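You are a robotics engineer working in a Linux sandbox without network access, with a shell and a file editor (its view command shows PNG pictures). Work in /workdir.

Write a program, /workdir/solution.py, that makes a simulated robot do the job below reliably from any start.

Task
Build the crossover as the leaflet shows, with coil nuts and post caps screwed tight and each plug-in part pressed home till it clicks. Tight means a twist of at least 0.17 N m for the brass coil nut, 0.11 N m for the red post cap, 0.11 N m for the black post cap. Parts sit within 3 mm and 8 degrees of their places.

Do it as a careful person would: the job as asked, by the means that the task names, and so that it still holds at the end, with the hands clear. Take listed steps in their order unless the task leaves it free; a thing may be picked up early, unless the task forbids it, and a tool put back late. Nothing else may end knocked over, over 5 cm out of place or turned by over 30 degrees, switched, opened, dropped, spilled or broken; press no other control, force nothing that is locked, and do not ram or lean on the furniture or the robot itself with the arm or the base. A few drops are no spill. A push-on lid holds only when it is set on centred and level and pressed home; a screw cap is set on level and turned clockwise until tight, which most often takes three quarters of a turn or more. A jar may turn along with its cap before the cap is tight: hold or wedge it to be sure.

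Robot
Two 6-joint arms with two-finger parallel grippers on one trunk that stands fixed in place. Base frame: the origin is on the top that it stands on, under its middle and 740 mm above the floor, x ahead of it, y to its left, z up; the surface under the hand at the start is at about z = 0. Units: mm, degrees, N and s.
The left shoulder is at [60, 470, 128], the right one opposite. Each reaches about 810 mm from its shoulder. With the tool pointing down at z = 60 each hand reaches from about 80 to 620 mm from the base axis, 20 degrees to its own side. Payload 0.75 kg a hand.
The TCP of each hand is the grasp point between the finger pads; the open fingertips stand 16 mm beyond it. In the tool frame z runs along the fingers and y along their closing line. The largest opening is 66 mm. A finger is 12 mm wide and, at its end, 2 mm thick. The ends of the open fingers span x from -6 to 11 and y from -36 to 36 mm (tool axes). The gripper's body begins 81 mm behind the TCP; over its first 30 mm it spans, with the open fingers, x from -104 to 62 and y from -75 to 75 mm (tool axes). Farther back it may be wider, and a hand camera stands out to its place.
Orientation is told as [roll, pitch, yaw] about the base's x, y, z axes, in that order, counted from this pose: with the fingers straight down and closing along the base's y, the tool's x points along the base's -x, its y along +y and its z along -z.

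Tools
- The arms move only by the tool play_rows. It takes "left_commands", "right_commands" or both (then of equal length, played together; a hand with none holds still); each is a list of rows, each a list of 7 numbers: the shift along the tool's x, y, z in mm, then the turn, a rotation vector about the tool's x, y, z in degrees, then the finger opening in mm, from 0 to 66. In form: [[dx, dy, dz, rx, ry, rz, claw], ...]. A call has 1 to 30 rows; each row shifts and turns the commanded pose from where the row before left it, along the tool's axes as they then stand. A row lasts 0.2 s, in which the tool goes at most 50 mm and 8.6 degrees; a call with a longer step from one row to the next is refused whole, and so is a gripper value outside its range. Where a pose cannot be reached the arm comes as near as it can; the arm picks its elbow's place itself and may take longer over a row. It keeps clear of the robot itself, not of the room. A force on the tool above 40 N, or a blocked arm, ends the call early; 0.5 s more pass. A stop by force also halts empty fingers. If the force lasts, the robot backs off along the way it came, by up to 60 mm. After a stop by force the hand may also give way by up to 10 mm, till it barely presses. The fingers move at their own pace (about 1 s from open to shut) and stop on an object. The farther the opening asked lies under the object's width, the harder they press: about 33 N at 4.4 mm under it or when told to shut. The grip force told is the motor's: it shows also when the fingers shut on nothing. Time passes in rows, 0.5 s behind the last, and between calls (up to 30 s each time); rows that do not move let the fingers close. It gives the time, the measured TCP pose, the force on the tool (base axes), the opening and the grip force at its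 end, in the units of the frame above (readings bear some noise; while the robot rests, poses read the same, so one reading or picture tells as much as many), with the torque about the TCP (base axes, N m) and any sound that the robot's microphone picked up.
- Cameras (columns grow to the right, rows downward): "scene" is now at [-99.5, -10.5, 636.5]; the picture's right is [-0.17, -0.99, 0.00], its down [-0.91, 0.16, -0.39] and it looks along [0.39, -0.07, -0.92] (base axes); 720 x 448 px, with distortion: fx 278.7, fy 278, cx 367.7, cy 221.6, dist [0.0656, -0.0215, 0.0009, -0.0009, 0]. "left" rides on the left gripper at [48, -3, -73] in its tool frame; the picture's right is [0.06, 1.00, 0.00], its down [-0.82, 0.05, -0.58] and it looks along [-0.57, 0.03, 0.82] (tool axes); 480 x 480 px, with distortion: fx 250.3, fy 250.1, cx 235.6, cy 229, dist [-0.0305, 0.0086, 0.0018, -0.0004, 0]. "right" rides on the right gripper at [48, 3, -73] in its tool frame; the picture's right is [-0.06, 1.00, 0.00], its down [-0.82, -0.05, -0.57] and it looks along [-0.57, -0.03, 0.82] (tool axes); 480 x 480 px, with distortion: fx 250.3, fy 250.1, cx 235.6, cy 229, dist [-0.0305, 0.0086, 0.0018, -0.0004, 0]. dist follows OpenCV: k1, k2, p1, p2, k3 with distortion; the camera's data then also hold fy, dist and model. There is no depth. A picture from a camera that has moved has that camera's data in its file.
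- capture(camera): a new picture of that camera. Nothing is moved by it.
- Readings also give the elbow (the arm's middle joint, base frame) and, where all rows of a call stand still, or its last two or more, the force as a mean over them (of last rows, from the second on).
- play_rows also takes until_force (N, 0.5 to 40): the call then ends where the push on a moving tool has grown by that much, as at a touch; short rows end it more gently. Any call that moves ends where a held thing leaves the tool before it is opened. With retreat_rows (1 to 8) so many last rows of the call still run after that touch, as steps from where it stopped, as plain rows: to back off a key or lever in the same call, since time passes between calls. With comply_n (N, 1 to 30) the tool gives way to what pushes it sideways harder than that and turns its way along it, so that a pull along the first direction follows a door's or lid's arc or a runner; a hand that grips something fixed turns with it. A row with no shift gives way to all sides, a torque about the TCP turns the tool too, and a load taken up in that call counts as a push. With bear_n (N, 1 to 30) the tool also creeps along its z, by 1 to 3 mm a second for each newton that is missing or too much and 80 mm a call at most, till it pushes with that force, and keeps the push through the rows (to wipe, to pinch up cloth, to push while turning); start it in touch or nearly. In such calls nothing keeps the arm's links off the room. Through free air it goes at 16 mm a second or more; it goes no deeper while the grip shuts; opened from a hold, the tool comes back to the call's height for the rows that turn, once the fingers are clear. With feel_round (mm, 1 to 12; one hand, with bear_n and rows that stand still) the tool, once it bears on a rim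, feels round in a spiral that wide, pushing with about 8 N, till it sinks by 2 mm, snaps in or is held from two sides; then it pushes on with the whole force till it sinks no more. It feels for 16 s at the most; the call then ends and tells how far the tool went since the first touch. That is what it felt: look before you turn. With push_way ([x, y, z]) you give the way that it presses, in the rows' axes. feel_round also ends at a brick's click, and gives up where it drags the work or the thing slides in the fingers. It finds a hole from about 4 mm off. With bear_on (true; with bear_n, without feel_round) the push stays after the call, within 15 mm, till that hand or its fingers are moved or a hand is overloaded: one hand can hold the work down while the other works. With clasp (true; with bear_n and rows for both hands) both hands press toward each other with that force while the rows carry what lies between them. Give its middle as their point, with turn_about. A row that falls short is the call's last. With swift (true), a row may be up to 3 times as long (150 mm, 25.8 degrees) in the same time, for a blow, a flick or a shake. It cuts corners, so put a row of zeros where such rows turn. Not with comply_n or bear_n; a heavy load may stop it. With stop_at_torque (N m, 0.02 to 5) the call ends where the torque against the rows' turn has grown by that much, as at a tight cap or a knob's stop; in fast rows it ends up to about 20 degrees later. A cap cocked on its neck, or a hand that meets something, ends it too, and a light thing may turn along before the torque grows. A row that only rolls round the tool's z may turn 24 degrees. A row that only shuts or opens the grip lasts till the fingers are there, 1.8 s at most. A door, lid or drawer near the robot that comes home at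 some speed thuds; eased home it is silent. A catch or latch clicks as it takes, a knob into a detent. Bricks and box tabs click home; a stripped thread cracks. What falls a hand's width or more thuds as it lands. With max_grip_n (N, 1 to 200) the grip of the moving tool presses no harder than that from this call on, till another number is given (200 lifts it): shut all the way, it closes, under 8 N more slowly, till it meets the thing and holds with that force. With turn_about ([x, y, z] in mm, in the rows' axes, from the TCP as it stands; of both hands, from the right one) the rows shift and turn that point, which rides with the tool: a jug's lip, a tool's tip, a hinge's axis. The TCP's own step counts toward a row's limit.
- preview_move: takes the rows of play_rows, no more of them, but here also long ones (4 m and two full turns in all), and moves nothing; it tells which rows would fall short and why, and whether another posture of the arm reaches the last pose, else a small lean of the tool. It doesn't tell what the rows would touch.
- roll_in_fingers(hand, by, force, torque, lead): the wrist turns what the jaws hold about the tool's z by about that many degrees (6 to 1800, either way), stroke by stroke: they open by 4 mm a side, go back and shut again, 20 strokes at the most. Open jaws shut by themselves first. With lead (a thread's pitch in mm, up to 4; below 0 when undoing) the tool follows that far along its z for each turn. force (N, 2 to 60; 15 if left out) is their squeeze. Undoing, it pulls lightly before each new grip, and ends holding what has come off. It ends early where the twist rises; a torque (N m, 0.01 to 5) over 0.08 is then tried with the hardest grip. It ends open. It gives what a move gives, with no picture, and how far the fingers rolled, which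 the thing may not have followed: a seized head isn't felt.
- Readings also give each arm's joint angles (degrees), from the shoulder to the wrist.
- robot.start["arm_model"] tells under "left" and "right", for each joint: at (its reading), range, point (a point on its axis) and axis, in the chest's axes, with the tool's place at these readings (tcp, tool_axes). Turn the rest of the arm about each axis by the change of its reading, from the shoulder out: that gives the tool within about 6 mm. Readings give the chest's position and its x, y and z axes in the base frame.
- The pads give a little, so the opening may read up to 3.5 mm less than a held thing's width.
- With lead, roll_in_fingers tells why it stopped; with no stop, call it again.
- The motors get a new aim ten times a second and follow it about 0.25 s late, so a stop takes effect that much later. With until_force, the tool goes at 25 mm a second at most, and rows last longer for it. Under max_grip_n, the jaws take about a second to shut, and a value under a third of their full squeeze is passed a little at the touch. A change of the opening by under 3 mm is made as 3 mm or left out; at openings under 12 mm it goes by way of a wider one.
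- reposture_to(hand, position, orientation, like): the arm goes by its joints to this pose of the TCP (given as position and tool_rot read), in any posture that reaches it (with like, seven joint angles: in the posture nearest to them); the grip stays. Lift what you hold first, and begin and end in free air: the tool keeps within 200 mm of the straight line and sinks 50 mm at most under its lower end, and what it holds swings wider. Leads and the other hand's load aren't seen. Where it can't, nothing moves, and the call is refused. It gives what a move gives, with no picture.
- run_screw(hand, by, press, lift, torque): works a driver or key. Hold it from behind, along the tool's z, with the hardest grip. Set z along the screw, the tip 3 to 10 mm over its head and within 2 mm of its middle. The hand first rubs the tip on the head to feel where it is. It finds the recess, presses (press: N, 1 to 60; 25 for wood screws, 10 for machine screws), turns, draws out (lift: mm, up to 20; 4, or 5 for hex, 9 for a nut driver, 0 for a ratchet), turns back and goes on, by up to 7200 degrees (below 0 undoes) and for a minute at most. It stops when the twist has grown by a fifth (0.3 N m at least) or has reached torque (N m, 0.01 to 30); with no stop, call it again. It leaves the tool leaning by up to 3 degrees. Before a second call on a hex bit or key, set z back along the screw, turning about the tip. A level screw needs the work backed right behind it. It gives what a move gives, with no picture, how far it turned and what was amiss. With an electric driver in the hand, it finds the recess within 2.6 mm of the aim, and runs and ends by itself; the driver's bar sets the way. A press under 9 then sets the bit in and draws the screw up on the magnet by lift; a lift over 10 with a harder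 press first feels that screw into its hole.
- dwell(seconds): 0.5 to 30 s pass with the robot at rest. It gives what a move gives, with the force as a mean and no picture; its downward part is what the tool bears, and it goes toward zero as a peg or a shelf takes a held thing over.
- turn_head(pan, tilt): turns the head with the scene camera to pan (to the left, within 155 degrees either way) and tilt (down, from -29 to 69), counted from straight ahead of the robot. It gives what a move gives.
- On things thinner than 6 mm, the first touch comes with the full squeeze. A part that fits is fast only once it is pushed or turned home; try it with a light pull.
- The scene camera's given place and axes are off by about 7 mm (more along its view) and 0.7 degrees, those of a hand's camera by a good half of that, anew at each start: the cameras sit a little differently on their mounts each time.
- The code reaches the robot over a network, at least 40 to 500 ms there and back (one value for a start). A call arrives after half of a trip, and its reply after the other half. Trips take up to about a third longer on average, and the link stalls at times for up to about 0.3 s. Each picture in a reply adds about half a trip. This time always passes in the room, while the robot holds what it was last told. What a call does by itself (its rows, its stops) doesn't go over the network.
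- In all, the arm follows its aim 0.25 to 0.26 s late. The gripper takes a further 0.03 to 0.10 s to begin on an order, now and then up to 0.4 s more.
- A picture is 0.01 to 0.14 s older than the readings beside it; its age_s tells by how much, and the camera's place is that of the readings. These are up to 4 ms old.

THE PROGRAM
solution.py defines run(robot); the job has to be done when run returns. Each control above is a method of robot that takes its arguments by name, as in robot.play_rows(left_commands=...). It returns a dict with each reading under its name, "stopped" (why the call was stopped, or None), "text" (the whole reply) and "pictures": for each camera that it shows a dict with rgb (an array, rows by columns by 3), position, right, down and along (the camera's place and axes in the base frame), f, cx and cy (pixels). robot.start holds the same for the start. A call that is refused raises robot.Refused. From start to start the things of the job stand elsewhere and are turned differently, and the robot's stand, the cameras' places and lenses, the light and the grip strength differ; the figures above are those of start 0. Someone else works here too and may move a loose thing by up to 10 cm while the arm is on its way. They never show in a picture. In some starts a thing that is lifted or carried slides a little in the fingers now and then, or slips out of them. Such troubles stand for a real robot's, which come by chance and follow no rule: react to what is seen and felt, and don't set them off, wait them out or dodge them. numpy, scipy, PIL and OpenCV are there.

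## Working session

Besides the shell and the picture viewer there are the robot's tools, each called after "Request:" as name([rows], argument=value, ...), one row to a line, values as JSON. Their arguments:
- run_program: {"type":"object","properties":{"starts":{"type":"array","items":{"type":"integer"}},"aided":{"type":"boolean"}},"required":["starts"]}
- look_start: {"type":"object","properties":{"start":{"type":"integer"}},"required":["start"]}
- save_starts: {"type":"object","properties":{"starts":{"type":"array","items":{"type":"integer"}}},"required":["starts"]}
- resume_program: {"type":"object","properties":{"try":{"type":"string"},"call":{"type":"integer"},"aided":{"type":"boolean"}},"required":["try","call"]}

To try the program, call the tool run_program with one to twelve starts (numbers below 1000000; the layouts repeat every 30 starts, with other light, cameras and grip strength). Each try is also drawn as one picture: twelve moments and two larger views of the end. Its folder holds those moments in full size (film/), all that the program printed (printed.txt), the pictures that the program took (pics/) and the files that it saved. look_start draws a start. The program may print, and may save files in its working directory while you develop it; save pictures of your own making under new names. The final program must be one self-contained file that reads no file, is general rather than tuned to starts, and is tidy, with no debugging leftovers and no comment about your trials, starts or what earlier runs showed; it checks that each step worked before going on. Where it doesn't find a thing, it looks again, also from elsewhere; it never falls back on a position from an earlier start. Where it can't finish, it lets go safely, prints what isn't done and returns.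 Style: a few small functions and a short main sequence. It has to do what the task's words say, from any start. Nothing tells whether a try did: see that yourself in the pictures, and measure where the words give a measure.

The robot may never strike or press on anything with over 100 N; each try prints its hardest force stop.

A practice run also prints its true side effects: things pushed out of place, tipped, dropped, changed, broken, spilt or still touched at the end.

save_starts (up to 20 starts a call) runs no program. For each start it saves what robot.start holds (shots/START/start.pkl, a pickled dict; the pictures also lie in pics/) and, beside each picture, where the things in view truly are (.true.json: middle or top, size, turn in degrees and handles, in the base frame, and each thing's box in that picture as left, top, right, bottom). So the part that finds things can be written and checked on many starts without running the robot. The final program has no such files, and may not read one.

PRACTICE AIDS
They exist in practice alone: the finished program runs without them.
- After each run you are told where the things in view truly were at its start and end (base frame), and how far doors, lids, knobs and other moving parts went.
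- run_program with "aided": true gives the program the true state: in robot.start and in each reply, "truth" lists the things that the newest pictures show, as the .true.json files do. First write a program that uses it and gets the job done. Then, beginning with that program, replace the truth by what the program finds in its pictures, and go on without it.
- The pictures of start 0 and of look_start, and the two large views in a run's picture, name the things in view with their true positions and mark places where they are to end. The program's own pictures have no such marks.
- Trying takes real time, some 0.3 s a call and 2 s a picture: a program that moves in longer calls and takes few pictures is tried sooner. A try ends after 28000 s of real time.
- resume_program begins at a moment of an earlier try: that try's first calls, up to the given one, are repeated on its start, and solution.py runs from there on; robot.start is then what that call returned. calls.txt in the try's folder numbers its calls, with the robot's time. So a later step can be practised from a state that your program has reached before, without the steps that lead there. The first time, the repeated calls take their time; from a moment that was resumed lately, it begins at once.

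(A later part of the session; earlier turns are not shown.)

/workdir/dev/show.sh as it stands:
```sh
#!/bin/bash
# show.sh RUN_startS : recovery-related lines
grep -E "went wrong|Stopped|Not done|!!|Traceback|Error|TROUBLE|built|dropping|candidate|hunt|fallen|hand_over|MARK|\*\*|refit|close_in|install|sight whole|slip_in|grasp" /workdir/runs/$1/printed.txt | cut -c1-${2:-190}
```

```bash
cd /workdir/dev; cat src/40_arm.py src/50_setup.py
```

```text
# ---------------------------------------------------------------- one arm with its camera

JOINTS = [0, 1, 3, 4, 5, 6]
STIFFNESS = 3.5
FINGER = np.array([(14.11, 13.9, -12), (8.67, .38, 16.55), (-1.08, -.15, 15.16), (-17.85, 4.61, -30)])


def finger_corners(gap):
    return [(FINGER + (0, gap / 2, 0)) * (1, side, 1) for side in (1, -1)]


def finger_outline(gap):
    lines = []
    for side, corners in zip((1, -1), finger_corners(gap)):
        for a, b, outward in zip(corners, corners[1:], [(1, 0, 0), (0, -side, 0), (0, -side, 0)]):
            lines.append(segment(a, b, outward, DARK, trim=2.5))
    return np.vstack(lines)


class Arm:
    """Moves and looks in true coordinates, once it has been calibrated on the board.

    held is the gripped part's pose in the hand; origin is where the hand can put it back, as long as it is loose."""

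    def __init__(self, robot, side):
        self.robot, self.side, self.reading = robot, side, robot.start
        self.sign = 1 if side == "left" else -1
        self.model = robot.start["arm_model"][side]
        self.chest = from_axes(robot.start["chest position"], robot.start["chest axes"])
        self.shoulder = apply(self.chest, self.model["point"][1])
        self.aim = self.read_pose()
        self.opening = 66.0
        self.read_mount = inv(self.aim) @ View(robot.start["pictures"][side]).read
        self.held = self.origin = None
        self.clicked = False
        self.forget()

    def forget(self):
        self.mount, self.base = self.read_mount, np.eye(4)
        self.offsets, self.bias = np.zeros(6), np.zeros(6)

    def get(self, name):
        return self.reading[f"{self.side}_{name}"]

    def joints(self):
        return np.array(self.get("joint angles"))[JOINTS]

    def read_pose(self):
        turn = Rotation.from_euler("xyz", self.get("tool_rot"), degrees=True).as_rotvec(degrees=True)
        return pose(self.get("position"), turn) @ FINGERS_DOWN

    def forward(self, joints):
        frame = self.chest
        for joint, angle in zip(JOINTS, joints):
            point = np.array(self.model["point"][joint])
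            turn = pose(turn=unit(np.array(self.model["axis"][joint])) * (angle - self.model["at"][joint]))
            frame = frame @ pose(point - apply(turn, point)) @ turn
        return frame @ from_axes(self.model["tcp"], self.model["tool_axes"])

    def inverse(self, target):
        joints = self.joints()
        for _ in range(40):
            here = inv(self.forward(joints))
            error = untwist(here @ target)
            if norm(error) < .02:
                return joints
            slopes = np.stack([untwist(here @ self.forward(joints + .01 * e)) / .01 for e in np.eye(6)], 1)
            change = np.linalg.lstsq(slopes, error, rcond=None)[0]
            joints = joints + change / max(1, abs(change).max() / 15)
            joints[2] = max(joints[2], 2)
        raise Trouble(f"the {self.side} hand cannot reach {np.round(target[:3, 3])}")

    def correction(self, joints):
        """What turns a read pose into the true one."""
        return self.base @ self.forward(joints + self.offsets) @ inv(self.forward(joints))

    def pose(self):
        return self.correction(self.joints()) @ self.read_pose()

    def look(self):
        view = View(self.robot.capture(camera=self.side)["pictures"][self.side])
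        view.joints, view.gap = self.joints(), self.get("finger_gap")
        view.read_tool, view.tool = self.read_pose(), self.pose()
        view.pose = view.tool @ self.mount
        view.hide([view.pixels(view.tool, corners) for corners in finger_corners(view.gap)])
        return view

    def rows_to(self, aim, step=35.0):
        """Rows along the straight line from the present aim to a new one."""
        shift, turn = aim[:3, 3] - self.aim[:3, 3], untwist(inv(self.aim) @ aim)[3:]
        count = int(max(1, np.ceil(norm(shift) / step), np.ceil(norm(turn) / 8)))
        rows = []
        for _ in range(count):
            six = np.r_[shift @ self.aim[:3, :3], turn] / count
            rows.append([*map(float, six), float(self.opening)])
            self.aim = self.aim @ twist(six)
        return rows

    def still(self, count):
        return [[0.0] * 6 + [float(self.opening)]] * count

    def play(self, rows, **options):
        """Tells whether the torque asked for was met. Any other stop is a trouble."""
        for first in range(0, len(rows), 30):
            self.reading = self.robot.play_rows(**{f"{self.side}_commands": rows[first:first + 30]}, **options)
            self.clicked |= any(sound in str(self.reading.get("heard")) for sound in ("snap", "click"))
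            stop = self.reading["stopped"] or next((key for key in self.reading if "out of reach" in key), None)
            if stop:
                self.catch_up()
                if "torque grew" in stop:
                    return True
                raise Trouble(stop)
        return False

    def catch_up(self):
        """Takes the hand to be commanded to where it is."""
        self.aim, self.bias = self.read_pose(), np.zeros(6)

    def solve(self, target):
        return self.inverse(inv(self.base) @ target) - self.offsets

    def friction(self, target):
        """By how many degrees each joint trails its command there."""
        return np.array([.09, .5 + norm((target[:3, 3] - self.shoulder)[:2]) / 900, .36, .03, .03, .08])

    def go(self, *targets, step=35.0):
        """The command runs ahead by each joint's friction, and is taken back at the end so that nothing creeps on."""
        joints, way, rows = self.inverse(self.read_pose()), np.zeros(6), []
        for target in targets:
            goal = self.solve(target)
            way = np.clip(way + (goal - joints) / .1, -1, 1)
            ahead = self.bias + way * self.friction(target)
            if abs(goal - joints).max() > .5:
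                rows += self.rows_to(self.forward(joints + ahead))
            rows += self.rows_to(self.forward(goal + ahead), step)
            joints = goal
        self.play(rows + self.still(2) + self.rows_to(self.forward(joints + self.bias)))

    def swing(self, target):
        """Goes there by the joints, so that the wrist rolls the way that it has room for."""
        joints, goal = self.inverse(self.read_pose()), self.solve(target)
        goal[5] = (goal[5] + 180) % 360 - 180
        steps = np.linspace(joints, goal, int(abs(goal - joints).max() / 6) + 2)[1:]
        self.play([row for step in steps for row in self.rows_to(self.forward(step + self.bias))] + self.still(2))
        self.catch_up()

    def press(self, goal, force, step=2.0):
        """Aims past goal by as much as each joint yields to the force, so that the push is straight down."""
        joints = self.solve(goal)
        levers = np.array([self.forward(joints + .01 * e)[2, 3] for e in np.eye(6)]) - self.forward(joints)[2, 3]
        ahead = self.friction(goal) * np.clip((joints - self.solve(raised(goal, 5))) / .1, -1, 1)
        yielding = -force * np.degrees(levers / .01) / 1000 / STIFFNESS
        self.play(self.rows_to(self.forward(joints + self.bias + ahead + yielding), step) + self.still(2))

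    def relax(self):
        self.play(self.rows_to(self.forward(self.inverse(self.read_pose()) + self.bias), 8))

    def roll(self, angle, rate, advance=0.0, **options):
        """Turns the wrist alone, clockwise as seen from behind the hand."""
        count = int(max(1, np.ceil(abs(angle) / rate)))
        self.aim = self.aim @ pose((0, 0, advance), (0, 0, angle))
        return self.play([[0, 0, advance / count, 0, 0, angle / count, float(self.opening)]] * count + self.still(2),
                         **options)

    def wound(self):
        """How far the wrist stands clockwise of its middle."""
        return -self.sign * self.joints()[5]

    def grip(self, opening):
        self.opening = opening
        self.play(self.still(1))

    def settle(self, goal, within, tries=10):
        """In free air: goes on correcting till the readings say that the hand is at the goal."""
        too_high, bias = 0, self.bias
        for _ in range(tries):
            error = self.pose()[:3, 3] - goal[:3, 3]
            if (abs(error) < within).all():
                return
            too_high += error[2]
            if too_high > 25:
                self.bias = bias
                raise Trouble(f"something is under the {self.side} hand")
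            self.bias = self.bias + .6 * (self.solve(goal) - self.inverse(self.read_pose()))
            self.go(goal)


def find_mount(arm, view):
    """Where the camera truly sits on the gripper, from the outline of the open fingers."""
    outline, view.open[4:-4, 4:-4] = finger_outline(view.gap), 1
    fits = [fit_outline([view], lambda *_: outline, view.pose @ inv(arm.read_mount) @ pose(shift), (4, 4, 4, .1, .1, .1),
                        (8, 5, 3, 2, 1.2, .8, .6), arm.read_mount)
            for shift in [(0, 0, 0), (5, 0, 0), (-5, 0, 0), (0, 5, 0), (0, -5, 0)]]
    best = max(fits, key=lambda fit: fit.whole)
    return untwist(inv(arm.read_mount) @ inv(best.frame) @ view.pose), best.share


def calibrate(arm, board, sightings):
    """Fits the joints' offsets, the arm's stand and the camera's tilt to pictures of the board."""
    mounts = [find_mount(arm, view) for view, _ in sightings]
    clear = [six for six, share in mounts if share > .8 * max(share for _, share in mounts)]
    by_fingers = arm.read_mount @ twist(np.median(clear, 0))
    tips = pose((4, 0, 16))
    spread = np.array([.1, .4, .4, 6, 3, 6] + [20, 20, 8, .2, .2, 6] + [.4] * 3)

    def misfit(scaled):
        values = scaled * spread
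        arm.offsets, arm.base = values[:6], pose(arm.shoulder) @ twist(values[6:12]) @ pose(-arm.shoulder)
        arm.mount = tips @ pose(turn=values[12:]) @ inv(tips) @ by_fingers
        errors = [untwist(inv(arm.correction(view.joints) @ view.read_tool) @ board @ camera @ inv(arm.mount))
                  for view, camera in sightings]
        return np.r_[np.ravel(np.divide(errors, [.5, .5, .5, .2, .2, .2])), scaled]

    solution = least_squares(misfit, np.zeros(15), method="lm", max_nfev=120)
    return np.sqrt(np.mean(np.square(misfit(solution.x))))


# ---------------------------------------------------------------- moving about

CLEAR = 78.0
LEANS = sorted(range(-30, 19, 3), key=abs)


def strain(arm, target):
    """By how many mm the pose overstretches the arm, or swings the right elbow out to the wall beside it."""
    wrist = apply(inv(arm.base) @ target, (0, 0, -200)) - arm.shoulder
    rise = np.arctan2(wrist[2], norm(wrist[:2])) + np.arccos(min(1, norm(wrist) / 606))
    swing = 303 * np.cos(rise) * unit(wrist[:2])[1]
    return max(0, norm(wrist) - 590, -28 - swing if arm.side == "right" else 0)


def eased(arm, target):
    """The pose, leant toward or away from the shoulder as far as it takes to be free of strain."""
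    place = target[:3, 3]
    across = unit(np.cross((0, 0, 1), place - arm.shoulder))
    return min((pose(place, lean * across) @ pose(-place) @ target for lean in LEANS), key=lambda at: strain(arm, at))


def above(arm, frame, level):
    return eased(arm, raised(frame, max(0, level - frame[2, 3])))


def travel(arm, target, level=CLEAR + 20):
    """Up, across at a level where the TCP clears everything, and down."""
    if strain(arm, target) > 10:
        raise Trouble(f"the {arm.side} hand cannot reach {np.round(target[:3, 3])}")
    arm.go(above(arm, arm.pose(), level), above(arm, target, level), target, step=30)
    arm.catch_up()


def parking(arm):
    return downward((270, arm.sign * 300, 170))


def park(arm):
    if norm((arm.pose() - parking(arm))[:3, 3]) > 40:
        travel(arm, parking(arm), 130)


# ---------------------------------------------------------------- finding the board and calibrating on it

def sight_board(view, guess, span, turn):
    start = match_board(view, guess, span, range(-turn, turn + 1, 3))
    fit = fit_outline([view], lambda *_: PRINT, start, (10, 10, 10, 4, 4, 4))
    return fit.frame if fit.share > .5 and fit.whole > .22 else None


def find_board(arm):
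    for x, y in [(260, 50), (200, 50), (320, 50), (260, 150), (260, -20)]:
        travel(arm, eased(arm, downward((x, arm.sign * y, 200), 0, 20)))
        board = sight_board(arm.look(), pose((290, 0, BOARD_TOP), (0, 0, -90)), 130, 30)
        if board is not None:
            return board
    raise Trouble("the board was not found")


def survey_board(arm, board):
    """Looks at the board from several sides and calibrates the arm on it. Tells whether the pictures agree."""
    sightings, guess = [], board
    for x, y, z, yaw, pitch in [(20, 50, 140, 0, 20), (60, 70, 110, 0, 0), (20, 60, 110, -45, 10),
                                (-10, 30, 110, -90, 15), (-30, 0, 110, -90, -5), (-10, 100, 120, -45, 30)]:
        place = np.array([board[0, 3] + x, board[1, 3] + arm.sign * y, z])
        targets = [downward(place + back * unit(arm.shoulder - place), arm.sign * yaw, pitch)
                   for back in range(0, 200, 10)]
        arm.go(min(targets, key=lambda target: strain(arm, target)))
        view = arm.look()
        seen = sight_board(view, guess, 30, 15)
        if seen is not None:
            sightings.append((view, inv(seen) @ view.pose))
            guess = seen
    park(arm)
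    return len(sightings) >= 4 and calibrate(arm, board, sightings) < 2.5


class Bench:
    """Both arms, calibrated, and where the board was last seen."""

    def __init__(self, left, right):
        self.left, self.right = left, right
        park(right)
        for _ in range(3):
            left.forget()
            right.forget()
            self.board = pose((*find_board(left)[:2, 3], BOARD_TOP), (0, 0, -90))
            if survey_board(left, self.board) and survey_board(right, self.board):
                return
        raise Trouble("the arms could not be calibrated on the board")

    def other(self, arm):
        return self.right if arm is self.left else self.left

    def see_board(self, view):
        """Follows the board, which stands loose."""
        fit = fit_outline([view], lambda *_: PRINT, self.board, (3, 3, .5, .2, .2, 1))
        if fit.share < .42 or fit.whole < .04:
            raise Trouble("the board is not where it was")
        self.board = fit.frame

    def refind_board(self, arm):
        park(self.other(arm))
        travel(arm, eased(arm, downward((*self.board[:2, 3] + (-10, arm.sign * 50), 170), 0, 15)))
        seen = sight_board(arm.look(), self.board, 120, 30)
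        if seen is not None:
            self.board = upright(seen, BOARD_TOP)

    def place(self, part, height, where=None):
        """The part's frame, at this height over its spot or over another place on the board."""
        place = (*(where or SPOTS[part.spot]), height)
        return self.board @ pose(place, (0, 0, 180 if part.kind == "plug" else 90))
```

```bash
cd /workdir/dev; cat src/60_handling.py
```

```text
# ---------------------------------------------------------------- finding and picking up

def look_outs(bench, first):
    """Takes pictures of a tray, then of the board, then of the other tray. Gives each with its arm."""
    second = bench.other(first)
    for arm, aside in [(first, 270), (first, 70), (second, 70), (second, 270)]:
        park(bench.other(arm))
        arm.opening = 66
        for x, y in [(0, 0), (70, 0), (-70, 0), (0, 80), (0, -80)]:
            target = eased(arm, downward((*bench.board[:2, 3] + (x - 15, arm.sign * (aside + y)), 140), 0, 10))
            if strain(arm, target) == 0:
                travel(arm, target)
                yield arm, arm.look()


def search(bench, part):
    """Gives the arm that sees the loose part stand upright, and the part's frame."""
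    sightings = []
    for arm, view in look_outs(bench, bench.right if part.kind == "plug" else bench.left):
        sightings.append((arm, spot_part(view, bench.board, part)))
        if sightings[-1][1].whole > .68:
            break
    arm, fit = max(sightings, key=lambda sighting: sighting[1].whole)
    if fit.whole < .5:
        raise Trouble(f"the {part.name} was not found")
    floor = min((0, TRAY_FLOOR, BLOCK_TOP, BOARD_TOP), key=lambda height: abs(height - fit.frame[2, 3]))
    return arm, upright(fit.frame, floor)


def choose_hold(bench, arm, part, frame):
    """The hand's pose on the part: upright, but for a plug-in as leant as it takes to reach it and its sockets."""
    if part.kind != "plug":
        return downward((0, 0, part.grasp))
    ends = raised(frame, 22), bench.place(part, 22)
    return min((downward((0, 0, part.grasp), 90 + 90 * arm.sign, lean) for lean in LEANS),
               key=lambda hold: max(strain(arm, end @ hold) for end in ends))


def refit(arm, part, frame, leeway):
    """The part's frame as it is seen now. With no leeway, it is taken on trust."""
    if leeway is None:
        return frame
    starts = [frame @ pose((x, y, 0)) for x, y in [(0, 0), (5, 0), (-5, 0), (0, 5), (0, -5)]]
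    fit = fit_part([arm.look()], part, starts, leeway)
    if fit.whole < .48:
        raise Trouble(f"the {part.name} is no longer where it was")
    return fit.frame


def centred(part, held):
    """The jaws centre a part and square it up; only its place and lean along them are left open."""
    square = pose((held[0, 3], 0, held[2, 3]), (0, np.degrees(np.arctan2(held[0, 2], held[2, 2])), 0))
    yaw = yaw_of(inv(square) @ held)
    return square @ pose(turn=(0, 0, yaw if part.rolls else 180 * round(yaw / 180)))


def gape(part):
    return min(66, part.width + 19)


def holds(arm):
    return arm.opening == 0 and arm.get("finger_gap") > 4


def check_grip(arm, part):
    if not holds(arm) or arm.get("finger_gap") > part.width + 2.5:
        raise Trouble(f"the {part.name} is not in the fingers")


def close_in(arm, part, frame, hold, leeway):
    """Comes on to the part from over its top in stages, with a new look at each, and grips it."""
    frame = refit(arm, part, frame, leeway)
    for height, within in [(part.height + 2, (1.5, 1.5, 3)), (0, (.7, .7, 1))]:
        goal = eased(arm, frame @ raised(hold, height)) if height else frame @ hold
        arm.go(goal, step=12)
        arm.settle(goal, within, 6)
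        frame = refit(arm, part, frame, leeway)
    arm.grip(0)
    arm.held, arm.clicked = centred(part, inv(arm.pose()) @ frame), False
    check_grip(arm, part)


def grasp(bench, arm, part, frame):
    park(bench.other(arm))
    hold = choose_hold(bench, arm, part, frame)
    arm.opening = gape(part)
    travel(arm, eased(arm, frame @ raised(hold, 55)))
    close_in(arm, part, frame, hold, (4, 4, .2, .1, .1, 1.5))


def pick(bench, arm, part, frame):
    grasp(bench, arm, part, frame)
    arm.origin = arm.pose()
    arm.go(raised(arm.pose(), 18), step=5)
    check_grip(arm, part)


def let_go(arm, part):
    arm.relax()
    arm.grip(max(arm.opening, gape(part)))
    arm.origin = None


def withdraw(arm, part):
    """Opens the hand, lifts it clear and unwinds the wrist."""
    let_go(arm, part)
    if arm.pose()[2, 3] < CLEAR + 20:
        arm.go(eased(arm, raised(arm.pose(), 45)), step=12)
    if abs(arm.wound() + arm.sign * 50) > 110:
        arm.roll(-arm.sign * 50 - arm.wound(), 24)


# ---------------------------------------------------------------- carrying and putting down

NUDGES = [(0, 0, 0), (0, 0, 0), (1.5, 0, 2), (-1.5, 0, -2), (0, 0, 0), (0, 1.5, 2), (0, -1.5, -2), (2.8, 0, 0),
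          (0, 0, 0), (-2.8, 0, 0), (1.6, 1.6, 4), (-1.6, -1.6, -4), (0, 0, 0), (1.6, -1.6, -4), (-1.6, 1.6, 4)]


def nudged(frame, nudge):
    return frame @ pose((*nudge[:2], 0), (0, 0, nudge[2]))


def follow_slide(view, part, held):
    """The part's pose in the hand: as before, unless it is clearly seen to have slid.

    A roll is only read high up, away from the shadow and the print that would pass for the edges of the part's base."""
    frame = view.tool @ held
    yaws, roll = ((-10, 0, 10), 6) if part.rolls and frame[2, 3] > BOARD_TOP + 35 else ([0], .1)
    starts = [nudged(raised(frame, -drop), (0, 0, yaw)) for drop in (0, 4, 8, 12) for yaw in yaws]
    stayed = fit_part([view], part, [frame], (.4, .4, .2, .1, .2, .1), (1.5, 1, .8))
    slid = fit_part([view], part, starts, (.8, .3, 3, .2, 3, roll), (3, 2, 1.5, 1, .8))
    seen = centred(part, inv(view.tool) @ slid.frame)
    change = untwist(inv(held) @ seen)
    clearly = slid.whole > 1.2 * stayed.whole and (norm(change[:3]) > 3.5 or abs(change[4]) > 10)
    return seen if slid.whole > .4 and (clearly or part.rolls) else held


def sight(arm, part):
    check_grip(arm, part)
    view = arm.look()
    arm.held = follow_slide(view, part, arm.held)
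    return view


def carry(arm, part, frame):
    """Brings the held part over this frame, high enough to clear the others."""
    level = CLEAR + part.grasp + (12 if part.kind == "plug" else 0)
    target = frame @ inv(arm.held)
    travel(arm, above(arm, raised(target, 15), level), level)
    return sight(arm, part)


def slip_in(arm, goal, depth):
    """Lowers the hand lightly from just above goal. If it does not sink by this depth, lifts it again."""
    arm.settle(raised(goal, 3), (.4, .4, 1.5))
    arm.press(raised(goal, -depth - 1), 3)
    if arm.pose()[2, 3] < goal[2, 3] - depth / 2:
        return True
    arm.relax()
    arm.go(raised(goal, 4), step=4)
    return False


def set_down(arm, part, goal):
    """Lowers the hand toward goal till the part stands on something, and lets go of it."""
    arm.go(raised(goal, 16), step=12)
    arm.settle(raised(goal, 16), (.5, .5, 2))
    for height in range(12, -16, -4):
        arm.press(raised(goal, height), 2, step=3)
        if arm.pose()[2, 3] > goal[2, 3] + height + 2:
            break
    withdraw(arm, part)


def engage(bench, arm, part):
    """Lowers the part till it slips on to its stud or into its sockets."""
    for tries, nudge in enumerate(NUDGES):
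        if tries % 4 == 0:
            bench.see_board(carry(arm, part, bench.place(part, part.touch)))
            arm.go(bench.place(part, part.touch + 6) @ inv(arm.held), step=12)
        bench.see_board(sight(arm, part))
        goal = nudged(bench.place(part, part.touch), nudge) @ inv(arm.held)
        if slip_in(arm, goal, min(6, part.touch - part.rest)):
            return
    raise Trouble(f"the {part.name} does not go on to {part.spot}")


# ---------------------------------------------------------------- fastening

def height_on_spot(bench, arm, part):
    """How high the part is seen to sit on its spot; None if it is not seen there."""
    view = arm.look()
    bench.see_board(view)
    starts = [bench.place(part, height) for height in np.unique(np.linspace(part.seat, part.rest, 4))]
    fit = fit_part([view], part, starts, (.3, .3, 2, .1, .1, .5), (2, 1.5, 1, .8))
    return apply(inv(bench.board), fit.frame[:3, 3])[2] if fit.whole > .42 else None


def slide_home(bench, arm, part):
    goal = bench.place(part, 0) @ inv(arm.held)
    arm.press(goal, 3, step=4)
    if arm.pose()[2, 3] > goal[2, 3] + 5:
        raise Trouble(f"the {part.name} sticks on its stud")


def click_home(bench, arm, part):
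    if norm(arm.held[:3, 3]) > part.grasp + 4.5:
        withdraw(arm, part)
        grasp(bench, arm, part, bench.place(part, part.rest))
    for force in (6, 10, 14, 18, 22, 26):
        if not arm.clicked:
            arm.press(bench.place(part, 0) @ inv(arm.held), force)
    if not arm.clicked:
        raise Trouble(f"the {part.name} did not click")


def regrip(bench, arm, part):
    """Winds the open hand back and takes a new, centred grip. Gives the part's height."""
    let_go(arm, part)
    arm.roll(-160 - arm.wound(), 24)
    height = height_on_spot(bench, arm, part)
    if height is None:
        raise Trouble(f"the {part.name} is not on {part.spot}")
    arm.settle(downward(bench.place(part, height + part.grasp + 1)[:3, 3], yaw_of(arm.pose())), (.7, .7, 1.5), 6)
    arm.grip(0)
    check_grip(arm, part)
    return height


def tighten(arm, part):
    """Turns on in small steps till the wrist feels clearly more twist than the part needs."""
    twists = []
    while len(twists) < 14 and arm.wound() < 168:
        arm.roll(2.5, 2.5)
        twists.append(arm.get("moment")[2])
        if len(twists) > 1 and twists[-1] > part.torque + .14 and twists[-2] > part.torque + .04:
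            return True
    return len(twists) == 14 and min(twists[-4:]) > part.torque + .07


def screw_home(bench, arm, part):
    arm.origin = None
    aslant = abs(arm.held[0, 3]) > 2.5 or abs(arm.held[0, 2]) > .06
    height = regrip(bench, arm, part) if aslant else part.rest
    for _ in range(14):
        angle, nearly_home = 160 - arm.wound(), height - part.seat < 2.2
        if arm.roll(angle, 12 if nearly_home else 22, angle / 360, stop_at_torque=.1):
            if nearly_home and tighten(arm, part):
                return
        height = regrip(bench, arm, part)
    raise Trouble(f"the {part.name} on {part.spot} does not get tight")
```

```bash
cd /workdir/dev; cat src/65_fallen.py src/70_main.py
```

```text
# ---------------------------------------------------------------- parts that have fallen

HEIGHTS = np.arange(8.0, 64, 6)
BULK = [(x, y, -81) for x in (-104, 62) for y in (-75, 75)]
MEETING = (340, 0, 190)


def examine(bench, arm, part, place):
    """Looks at the place from three sides. Gives the part's frame, if it is there."""
    park(bench.other(arm))
    away, views = place - arm.shoulder, []
    for yaw in np.degrees(np.arctan2(away[1], away[0])) + (-60, 0, 60):
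        target = eased(arm, downward((*place[:2], CLEAR + 20), yaw) @ pose((55, 0, 0)))
        if strain(arm, target) == 0:
            travel(arm, target)
            views.append(arm.look())
    places = blobs(views, part, place, 16, HEIGHTS) if len(views) > 1 else []
    return fit_fallen(views, part, places[0]) if len(places) else None


def hunt(bench, part):
    """Like search, but for a part that may lie anyhow. It keeps off the leaflet, which stands behind the board."""
    views, middle = [view for _, view in look_outs(bench, bench.left)], bench.board[:2, 3]
    mounted = [bench.place(other, 0)[:2, 3] for other in PARTS[:PARTS.index(part)] if other.spot != part.spot]
    places = [place for place in blobs(views, part, middle, 390, HEIGHTS[::2])
              if 90 < place[0] < middle[0] + 115 and all(norm(place[:2] - taken) > 14 for taken in mounted)]
    for place in places[:8]:
        arm = min(bench.left, bench.right, key=lambda each: norm(place - each.shoulder))
        frame = examine(bench, arm, part, place)
        if frame is not None:
            return arm, frame
    raise Trouble(f"the {part.name} was not found")


def twins(part, frame):
    """The frames in which the part looks just the same."""
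    return [frame @ pose(turn=(0, 0, spin)) for spin in range(0, 360, 180 if part.kind == "plug" else 10)]


def awkwardness(arm, target):
    """Little where the wrist is not twisted and the gripper's body stands high."""
    twisted = -unit(arm.shoulder - target[:3, 3]) @ target[:3, 0]
    return 5 * strain(arm, target) + 8 * twisted - apply(target, BULK)[:, 2].min()


def side_holds(part, by_faces):
    """Poses of a hand on the part that leave room for the other hand to take it from the top."""
    plug, tips = part.kind == "plug", pose((-3.8, 0, -12))
    middle = pose((0, 0, PLUG_BASE[:, 2].mean() if plug else part.height / 2))
    if by_faces and not plug:
        return [middle @ pose(turn=(0, 90, 0)) @ downward((0, 0, 0), yaw) @ tips for yaw in (90, -90)]
    across = [middle @ pose(turn=(turn, 0, 0)) @ downward((0, 0, 0), yaw) @ tips
              for turn in range(90, 181, 15) for yaw in (90, -90)]
    return across + [middle @ pose((14.5, 0, 0), (0, 90, 0)) @ FINGERS_DOWN @ tips] * plug


def pick_fallen(arm, part, frame, by_faces):
    choices = side_holds(part, by_faces and frame[2, 2] > -.7)
    frame, hold = min(((twin, hold) for twin in twins(part, frame) for hold in choices),
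                      key=lambda pair: awkwardness(arm, pair[0] @ pair[1]))
    width = np.ptp(apply(inv(hold), PLUG_BASE if part.kind == "plug" else body_of(part))[:, 1])
    goal, arm.opening = frame @ hold, min(66, width + 11)
    near = goal @ pose((0, 0, -16))
    arm.swing(above(arm, near, CLEAR + 30))
    arm.go(raised(near, 20))
    arm.settle(raised(near, 20), (1, 1, 3))
    arm.go(near, goal, step=6)
    arm.press(goal, 1)
    arm.grip(0)
    arm.origin, arm.held = arm.pose(), inv(arm.pose()) @ frame
    arm.go(raised(goal, 18), step=5)
    if abs(arm.get("finger_gap") - width) > 4:
        raise Trouble(f"the {part.name} is not gripped as it should be")
    arm.go(above(arm, arm.pose(), CLEAR + 80))


def back_away(arm, opening):
    arm.grip(opening)
    arm.go(arm.pose() @ pose((0, 0, -60)), step=12)
    arm.swing(parking(arm))


def hand_over(bench, giver, part):
    """Turns a part that is held from the side or from below toward the other hand, which takes it from the top."""
    taker, lean = bench.other(giver), np.degrees(np.arccos(np.clip(-giver.held[2, 2], -1, 1))) / 2
    offers = [pose(MEETING, (-giver.sign * lean, 0, 0)) @ downward((0, 0, 0), -giver.sign * yaw)
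              for yaw in (90, 0, 180, -90)]
    giver.swing(max(offers, key=lambda offer: round((offer @ giver.held)[2, 2], 1)))
    frame = giver.pose() @ giver.held
    hold = choose_hold(bench, taker, part, frame)
    frame = max(frame, frame @ pose(turn=(0, 0, 180)), key=lambda twin: (twin @ hold)[:3, 0] @ (-1, taker.sign, -1))
    taker.opening = gape(part)
    taker.swing(frame @ raised(hold, 65))
    try:
        close_in(taker, part, frame, hold, (3, 3, 3, 2, 2, 3) if part.kind == "plug" else None)
    except Trouble:
        back_away(taker, gape(part))
        raise
    taker.origin = rest_place(bench, part) @ inv(taker.held)
    back_away(giver, min(66, giver.get("finger_gap") + 16))
    taker.swing(downward((MEETING[0] - 60, taker.sign * 120, 160), -taker.sign * 60))
    check_grip(taker, part)
    return taker


# ---------------------------------------------------------------- the job

ATTEMPTS = 10
FASTEN = {"coil": slide_home, "thread": screw_home, "plug": click_home}
HANDOVERS = [(-45, -10), (-25, -18), (0, -26), (25, -26)]


def rest_place(bench, part):
    """Where the part can be stood for the time being: a plug-in on its sockets, the others where both hands reach."""
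    if part.kind == "plug":
        return bench.place(part, part.rest)
    return min((bench.place(part, 0, where) for where in HANDOVERS),
               key=lambda at: max(strain(arm, raised(at, 65) @ FINGERS_DOWN) for arm in (bench.left, bench.right)))


def fetch(bench, owner, part, attempt):
    """Gets the part into a hand that reaches its spot, and gives that hand's arm."""
    arm, frame = hunt(bench, part) if attempt % 4 else search(bench, part)
    lying = frame[2, 2] < .7
    if lying:
        pick_fallen(arm, part, frame, by_faces=attempt % 2)
        arm = hand_over(bench, arm, part)
    else:
        wanted = 90 if part.kind == "plug" else (0, 0, -45, 45, -80)[attempt % 5]
        pick(bench, arm, part, max(twins(part, frame), key=lambda twin: np.cos(np.radians(yaw_of(twin) - wanted))))
    if part.kind == "plug" or arm is owner and not lying:
        return arm
    frame = rest_place(bench, part)
    carry(arm, part, frame)
    set_down(arm, part, frame @ inv(arm.held))
    pick(bench, owner, part, frame)
    return owner


def inspect(bench, arm, part):
    """Looks at the part's spot from above. Gives the part's height there, or None."""
    arm.opening = gape(part)
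    frame = bench.place(part, part.seat)
    travel(arm, eased(arm, raised(frame @ choose_hold(bench, arm, part, frame), 45)))
    return height_on_spot(bench, arm, part)


def free_hands(bench, part):
    """Puts back what a hand still carries, and lifts both hands clear."""
    for arm in (bench.left, bench.right):
        if arm.origin is not None and holds(arm):
            arm.swing(above(arm, arm.pose(), CLEAR + 50))
            arm.swing(above(arm, arm.origin, CLEAR + 50))
            set_down(arm, part, arm.origin)
        withdraw(arm, part)


def install(bench, part):
    """Tells whether the part has been put on its spot and made fast."""
    owner = bench.left if SPOTS[part.spot][0] < -40 else bench.right
    on_thread = False
    for attempt in range(ATTEMPTS):
        try:
            if attempt:
                free_hands(bench, part)
                bench.refind_board(owner)
            arm, height = owner, inspect(bench, owner, part) if on_thread else None
            on_thread = False
            if height is None:
                arm = fetch(bench, owner, part, attempt)
                engage(bench, arm, part)
            else:
                grasp(bench, arm, part, bench.place(part, height))
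            on_thread = part.kind == "thread"
            FASTEN[part.kind](bench, arm, part)
        except Trouble as trouble:
            print(f"A step went wrong: {trouble}.")
        else:
            withdraw(arm, part)
            return True
    free_hands(bench, part)
    return False


def run(robot):
    left, right, todo = Arm(robot, "left"), Arm(robot, "right"), list(PARTS)
    try:
        bench = Bench(left, right)
        while todo and install(bench, todo[0]):
            todo.pop(0)
        park(left)
        park(right)
    except (Trouble, robot.Refused) as trouble:
        print(f"Stopped: {trouble}.")
    print("Not done: " + ", ".join(f"{part.name} on {part.spot}" for part in todo) if todo else "The crossover is built.")
```

```bash
cd /workdir; cat dev/logwrap.py; dev/show.sh 033_start130 170 | head -90
```

```text
import pickle, time, functools, traceback, sys
np.set_printoptions(precision=2, suppress=True, linewidth=200)
LOG = []; STAGE=['']; CUR=[None]; ARMS=[]; BENCH=None; TOWORLD=np.eye(4); LAST={}
class Spy:
    def __init__(self, robot):
        self._r = robot; self.start = robot.start; self.Refused = robot.Refused; self.last_truth = robot.start.get("truth"); self.n = 0
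    def __getattr__(self, name):
        f = getattr(self._r, name)
        def g(**k):
            r = f(**k); self.n += 1
            if r.get("truth"): self.last_truth = r["truth"]
            if name != "capture":
                LOG.append(dict(kind=name, n=self.n, args=k, stage='/'.join(STAGE[2:]), reply={a: b for a, b in r.items() if a not in ("pictures", "truth", "text")}))
                x=[l for l in r["text"].split("\n") if l and not l.startswith(("clock", "left_", "right_", "chest", "head", "left joints", "right joints", "stops so far"))]
                if r['stopped'] or x: print(f'[{self.n}]      ** {STAGE[-1]}',x)
            return r
        return g
def savelog(): pickle.dump(LOG, open("log.pkl", "wb"))
def nowtruth(name=None): return [t for t in ROBOT.last_truth or [] if name is None or t['name']==name]
def tfr(t,part):
    c=apply(TOWORLD,t['centre']); z=np.mean(t['foot_top_z'])-part.height/2+(6 if part.kind=='plug' else 0)
    return pose((c[0],c[1],z),(0,0,t['yaw']%180 if part.kind=='plug' else 0))
def vs_truth(part,frame):
    T=nowtruth(part.name)
    if not T or frame is None: return ''
    t=min(T,key=lambda t:norm(tfr(t,part)[:3,3]-frame[:3,3])); f=tfr(t,part); d=frame[:3,3]-f[:3,3]
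    return 'err %s'%np.round(d,1)+(' yaw %.0f'%(untwist(frame)[5]-untwist(f)[5]) if part.kind=='plug' else '')+' tilt %s'%t.get('tilt')
def fmt(x):
    if isinstance(x,np.ndarray) and x.shape==(4,4): return str(np.round(untwist(x),1))
    if isinstance(x,Part): return x.name+'/'+x.spot
    if isinstance(x,Fit): return 'fit %.2f %.2f '%(x.share,x.whole)+fmt(x.frame)
    if isinstance(x,Arm): return x.side[0]
    if isinstance(x,(Bench,View)): return ''
    if isinstance(x,tuple): return ' '.join(map(fmt,x))
    return str(np.round(x,1)) if isinstance(x,(np.ndarray,float)) else str(x)
def traced(f,show=True):
    @functools.wraps(f)
    def g(*a,**k):
        STAGE.append(f.__name__)
        for x in a:
            if isinstance(x,Part): CUR[0]=x
        try:
            if f.__name__=='install': mark(a[1].spot+a[1].kind)
            r=f(*a,**k)
            if show: print(f'[{ROBOT.n}]',' '*len(STAGE),f.__name__,*[fmt(x) for x in a if isinstance(x,(Arm,Part))],'->',fmt(r),*([fmt(a[1].held)] if f.__name__=='grasp' else []))
            return r
        finally: STAGE.pop()
    return g
_look=Arm.look
def look_logged(self):
    v=_look(self)
    LOG.append(dict(kind='view',side=self.side,view={k:x for k,x in v.__dict__.items() if k not in('rgb','open')},tag='/'.join(STAGE[2:]),clock=self.reading['clock'],truth=ROBOT.last_truth,mount=self.mount,
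        part=tuple(CUR[0] or ()),n=ROBOT.n,board=BENCH.board if BENCH and hasattr(BENCH,'board') else None,held=self.held))
    for t in nowtruth():
        if 'tilt' not in t or t['name']=='brass coil nut' or (CUR[0] and t['name']==CUR[0].name and self.get('grip_force')>5): LAST.pop(t['name'],None); continue
        o=LAST.get(t['name'])
        if o and (norm(np.subtract(o['centre'],t['centre']))>2.5 or abs(o['tilt']-t['tilt'])>3): print('      !! MOVED',t['name'],o['centre'],'->',t['centre'],'yaw',o['yaw'],t['yaw'],'tilt',t['tilt'],STAGE[2:])
        LAST[t['name']]=t
    return v
Arm.look=look_logged
_fit_part=fit_part
def fit_part(view,part,starts,*a):
    f=_fit_part(view,part,starts,*a); x=''; view=view[0]
    if STAGE[-1]=='fit_fallen': return f
    if STAGE[-1]=='sight' and len(starts)==1: return f
    elif STAGE[-1]=='sight':
        arm=[m for m in ARMS if m.opening==0][0]; x='slide '+fmt(inv(arm.held)@centred(part,inv(view.tool)@f.frame))+' held '+vs_truth(part,view.tool@arm.held)+' gap %.1f'%view.gap
    else: x=vs_truth(part,f.frame)
    print(f'[{ROBOT.n}]          {STAGE[-1]} whole %.2f'%f.whole,x); LOG.append(dict(kind='fit',stage=STAGE[-1],part=tuple(part),fit=tuple(f),n=ROBOT.n)); return f
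_press=Arm.press
def press_logged(self,goal,force,**o):
    r=_press(self,goal,force,**o); print(f'[{ROBOT.n}]        press {force} off',self.pose()[:3,3]-goal[:3,3],'F',self.get('contact_force')); return r
Arm.press=press_logged
_roll=Arm.roll
def roll_logged(self,angle,rate,*a,**o):
    w=self.wound(); r=_roll(self,angle,rate,*a,**o)
    if self.get('grip_force')>5: print(f'[{ROBOT.n}]        roll {self.wound()-w:.0f} to {self.wound():.0f} p',apply(inv(BENCH.board),self.pose()[:3,3])-spot(CUR[0].spot,CUR[0].grasp),'Mz',self.get('moment')[2],'gap',self.get('finger_gap'),self.get('grip_force'))
    return r
Arm.roll=roll_logged
def mark(tag):
    LOG.append(dict(kind='mark',tag=tag,n=ROBOT.n,arms=[{k:(v.copy() if hasattr(v,'copy') else v) for k,v in a.__dict__.items() if k not in('robot','reading')} for a in ARMS[:2]],world=(BENCH.board,TOWORLD),
        bench={k:v for k,v in BENCH.__dict__.items() if k not in('left','right')},
        readings=[{k:v for k,v in a.reading.items() if k not in('pictures','truth')} for a in ARMS[:2]])); print('MARK',tag,ROBOT.n,'t=%.0f'%max(a.reading['clock'] for a in ARMS))
def restore(run,tag):
    global TOWORLD,BENCH
    m=[e for e in pickle.load(open(f'/workdir/runs/{run}/log.pkl','rb')) if e['kind']=='mark' and e['tag']==tag][0]
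    BENCH=Bench.__new__(Bench); BENCH.__dict__.update(m['bench']); TOWORLD=m['world'][1]; ROBOT.n=m['n']
    for d,r in zip(m['arms'],m['readings']):
        a=Arm.__new__(Arm); a.__dict__.update(d); a.robot=ROBOT; a.reading=r; ARMS.append(a)
    BENCH.left,BENCH.right=ARMS; return BENCH
_bench=Bench.__init__
def bench_logged(self,left,right):
    global BENCH,TOWORLD
    ARMS[:]=left,right; BENCH=self; _bench(self,left,right)
    tb=nowtruth('crossover board') or [t for t in ROBOT.start.get('truth') or [] if t['name']=='crossover board']
    if tb: TOWORLD=self.board@inv(pose((*tb[0]['centre'][:2],BOARD_TOP),(0,0,-90)))
    LOG.append(dict(kind='world',toworld=TOWORLD,board=self.board)); print('board',self.board[:3,3],[a.offsets for a in ARMS])
Bench.__init__=bench_logged
_see=Bench.see_board
def see_logged(self,view):
    b=self.board; f=fit_outline([view], lambda *_: PRINT, self.board, (3, 3, .5, .2, .2, 1)); t=nowtruth('crossover board'); d=untwist(inv(b)@f.frame)[[0,1,2,5]]
    if f.share<.55 or norm(d)>1.2: print('          board %.2f %.2f'%(f.share,f.whole),'moved',d,'vs truth',f.frame[:2,3]-apply(TOWORLD,t[0]['centre'])[:2] if t else '')
    _see(self,view)
Bench.see_board=see_logged
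def true_place(part,near):
    T=[t for e in LOG[::-1] if e['kind']=='view' for t in e['truth'] or [] if t['name']==part.name][:1 if 'nut' not in part.name else 6]
    return min(((apply(TOWORLD,t['centre']),t) for t in T),key=lambda x:norm(x[0]-near)) if T else (np.zeros(3),{})
_examine=examine
_merit=merit; MERIT=[0]
def merit(v,p,f): MERIT[:]=_merit(v,p,f),f.whole; return MERIT[0]
def examine(bench,arm,part,place):
    MERIT[:]=[0]; r=None,_examine(bench,arm,part,place); print('        merit',np.array(MERIT),end=''); c,t=true_place(part,place); print('        candidate',place,'off truth',place-c,'tilt',t.get('tilt'),
        *(['centre err',apply(r[1],(0,0,(part.height-(12 if part.kind=='plug' else 0))/2))-c,'tilt %.0f'%np.degrees(np.arccos(r[1][2,2]))] if r[1] is not None else [])); return r[1]
TRACE=['hunt','pick_fallen','hand_over','search','grasp','engage','set_down','tighten','install','height_on_spot','calibrate','free_hands','slip_in']
QUIET=['fit_fallen','examine','close_in','carry','sight','regrip','screw_home','click_home','slide_home','let_go','travel','refit','pick','withdraw','inspect']
def begin(robot):
    global ROBOT
    ROBOT=Spy(robot)
    for n in TRACE: globals()[n]=traced(globals()[n])
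    for n in QUIET: globals()[n]=traced(globals()[n],False)
    for k in FASTEN: FASTEN[k]=globals()[FASTEN[k].__name__]
    return ROBOT
_run=run
def run(robot):
    try: _run(begin(robot))
    except BaseException: traceback.print_exc(file=sys.stdout)
    finally: savelog(); print('\n'*3000)
[33]          refit whole 0.84 err [ 0.9 -0.4 -0. ] tilt 0
[35]          refit whole 0.85 err [ 0.9 -0.1  0.4] tilt 0
[37]          refit whole 0.83 err [0.6 0.  0.8] tilt 0
[38]     grasp l large coil/L1 -> None [  0.6   0.   21.7   0.  179.6   0. ]
[54]    hand_over l large coil/L1 -> r
[56]          sight whole 0.17 slide [-3.2  0.   0.9  0.   7.3  0. ] held err [ 1.9  1.  -1.1] tilt 179 gap 53.6
MARK L1coil 68 t=140
A step went wrong: (test) go on to hunt.
        merit [0.3  0.41]        candidate [371.33 251.01   8.  ] off truth [ 97.76 200.21 -27.  ] tilt 180
        merit [0.13 0.27]        candidate [ 287.33 -204.99   32.  ] off truth [  13.76 -255.79   -3.  ] tilt 180
        merit [0.14 0.29]        candidate [ 223.33 -280.99   32.  ] off truth [ -50.24 -331.79   -3.  ] tilt 180
        merit [0.14 0.31]        candidate [ 285.33 -290.99   20.  ] off truth [  11.76 -341.79  -15.  ] tilt 180
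        merit [0.19 0.38]        candidate [ 305.33 -290.99   20.  ] off truth [  31.76 -341.79  -15.  ] tilt 180
        merit [0]        candidate [ 343.33 -240.99    8.  ] off truth [  69.76 -291.79  -27.  ] tilt 180
        merit [0.22 0.4 ]        candidate [271.33  51.01   8.  ] off truth [ -2.24   0.21 -27.  ] tilt 180
        merit [0.17 0.37]        candidate [241.33 133.01  20.  ] off truth [-32.24  82.21 -15.  ] tilt 180
A step went wrong: the large coil was not found.
        merit [0.3  0.43]        candidate [371.27 251.15   8.  ] off truth [ 97.71 200.35 -27.  ] tilt 180
        merit [0.14 0.28]        candidate [ 287.27 -204.85   32.  ] off truth [  13.71 -255.65   -3.  ] tilt 180
        merit [0.16 0.32]        candidate [ 221.27 -284.85   20.  ] off truth [ -52.29 -335.65  -15.  ] tilt 180
        merit [0.14 0.3 ]        candidate [ 285.27 -290.85   20.  ] off truth [  11.71 -341.65  -15.  ] tilt 180
        merit [0.19 0.37]        candidate [ 305.27 -290.85   20.  ] off truth [  31.71 -341.65  -15.  ] tilt 180
        merit [0]        candidate [ 343.27 -240.85    8.  ] off truth [  69.71 -291.65  -27.  ] tilt 180
        merit [0.21 0.38]        candidate [271.27  49.15   8.  ] off truth [ -2.29  -1.65 -27.  ] tilt 180
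        merit [0.18 0.37]        candidate [243.27 131.15  20.  ] off truth [-30.29  80.35 -15.  ] tilt 180
A step went wrong: the large coil was not found.
        merit [0.31 0.45]        candidate [371.62 251.39   8.  ] off truth [ 98.05 200.59 -27.  ] tilt 180
        merit [0.13 0.27]        candidate [ 287.62 -204.61   32.  ] off truth [  14.05 -255.41   -3.  ] tilt 180
        merit [0.16 0.33]        candidate [ 221.62 -284.61   20.  ] off truth [ -51.95 -335.41  -15.  ] tilt 180
        merit [0]        candidate [ 311.62 -204.61    8.  ] off truth [  38.05 -255.41  -27.  ] tilt 180
        merit [0.15 0.32]        candidate [ 285.62 -290.61   20.  ] off truth [  12.05 -341.41  -15.  ] tilt 180
        merit [0.17 0.35]        candidate [ 305.62 -288.61   20.  ] off truth [  32.05 -339.41  -15.  ] tilt 180
        merit [0]        candidate [ 341.62 -240.61    8.  ] off truth [  68.05 -291.41  -27.  ] tilt 180
        merit [0.22 0.4 ]        candidate [271.62  49.39   8.  ] off truth [ -1.95  -1.41 -27.  ] tilt 180
A step went wrong: the large coil was not found.
[370]    install large coil/L1 -> False
[374]          refit whole 0.84 err [ 0.3 -0.3 -0.1] tilt 0
[376]          refit whole 0.82 err [ 0.3  0.1 -0.2] tilt 0
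[379]          refit whole 0.82 err [ 0.6  0.3 -0.3] tilt 0
[380]     grasp l brass coil nut/L1 -> None [   0.5    0.    19.3   -0.  -179.9   -0. ]
[397]    hand_over l brass coil nut/L1 -> r
[399]          sight whole 0.44 slide [  0.    0.  -13.3   0.    4.7   0. ] held err [ 0.1  0.5 -1. ] tilt 179 gap 23.0
MARK L1thread 409 t=890
A step went wrong: (test) go on to hunt.
        merit [0.6  0.67]        candidate [297.51 257.22  20.  ] off truth [-1.05 -0.57  8.  ] tilt 0 centre err [ 0.52 -0.93 -0.02] tilt 27
[464]     hunt brass coil nut/L1 -> l [ 299.3  253.9    6.2   -4.3  -37.7 -153.8]
[466]          refit whole 0.69 err [-0.9 -3.3  1. ] tilt 0
[468]          refit whole 0.51 err [-1.1 -2.8  0.7] tilt 0
[469]      ** close_in ['stopped in row 5 (left hand): the force on the tool passed its limit at 40 N (the readings are from after the stop); the commanded pose is now th
A step went wrong: stopped in row 5 (left hand): the force on the tool passed its limit at 40 N (the readings are from after the stop); the commanded pose is now the meas
        merit [0.61 0.68]        candidate [297.66 255.5   20.  ] off truth [-0.9 -2.3  8. ] tilt 0 centre err [ 0.46 -0.83  0.7 ] tilt 27
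[524]     hunt brass coil nut/L1 -> l [301.9 257.7   6.9  23.8 -16.8 -78.1]
[526]          refit whole 0.60 err [1.5 1.9 1.3] tilt 0
[528]          refit whole 0.49 err [1.  2.4 1.2] tilt 0
[530]      ** close_in ['stopped in row 4 (left hand): the force on the tool passed its limit at 41 N (the readings are from after the stop); the commanded pose is now th
A step went wrong: stopped in row 4 (left hand): the force on the tool passed its limit at 41 N (the readings are from after the stop); the commanded pose is now the meas
        merit [0.62 0.69]        candidate [297.78 255.37  20.  ] off truth [-1.79 -1.43  8.  ] tilt 0 centre err [-0.45  0.16  1.41] tilt 42
[585]     hunt brass coil nut/L1 -> l [ 299.2  252.6    8.5   -0.6  -63.1 -165.8]
[587]          refit whole 0.64 err [-1.8 -4.3  3.6] tilt 0
[589]          refit whole 0.47 err [-2.4 -4.1  3.5] tilt 0
A step went wrong: the brass coil nut is no longer where it was.
[594]    install brass coil nut/L1 -> False
```

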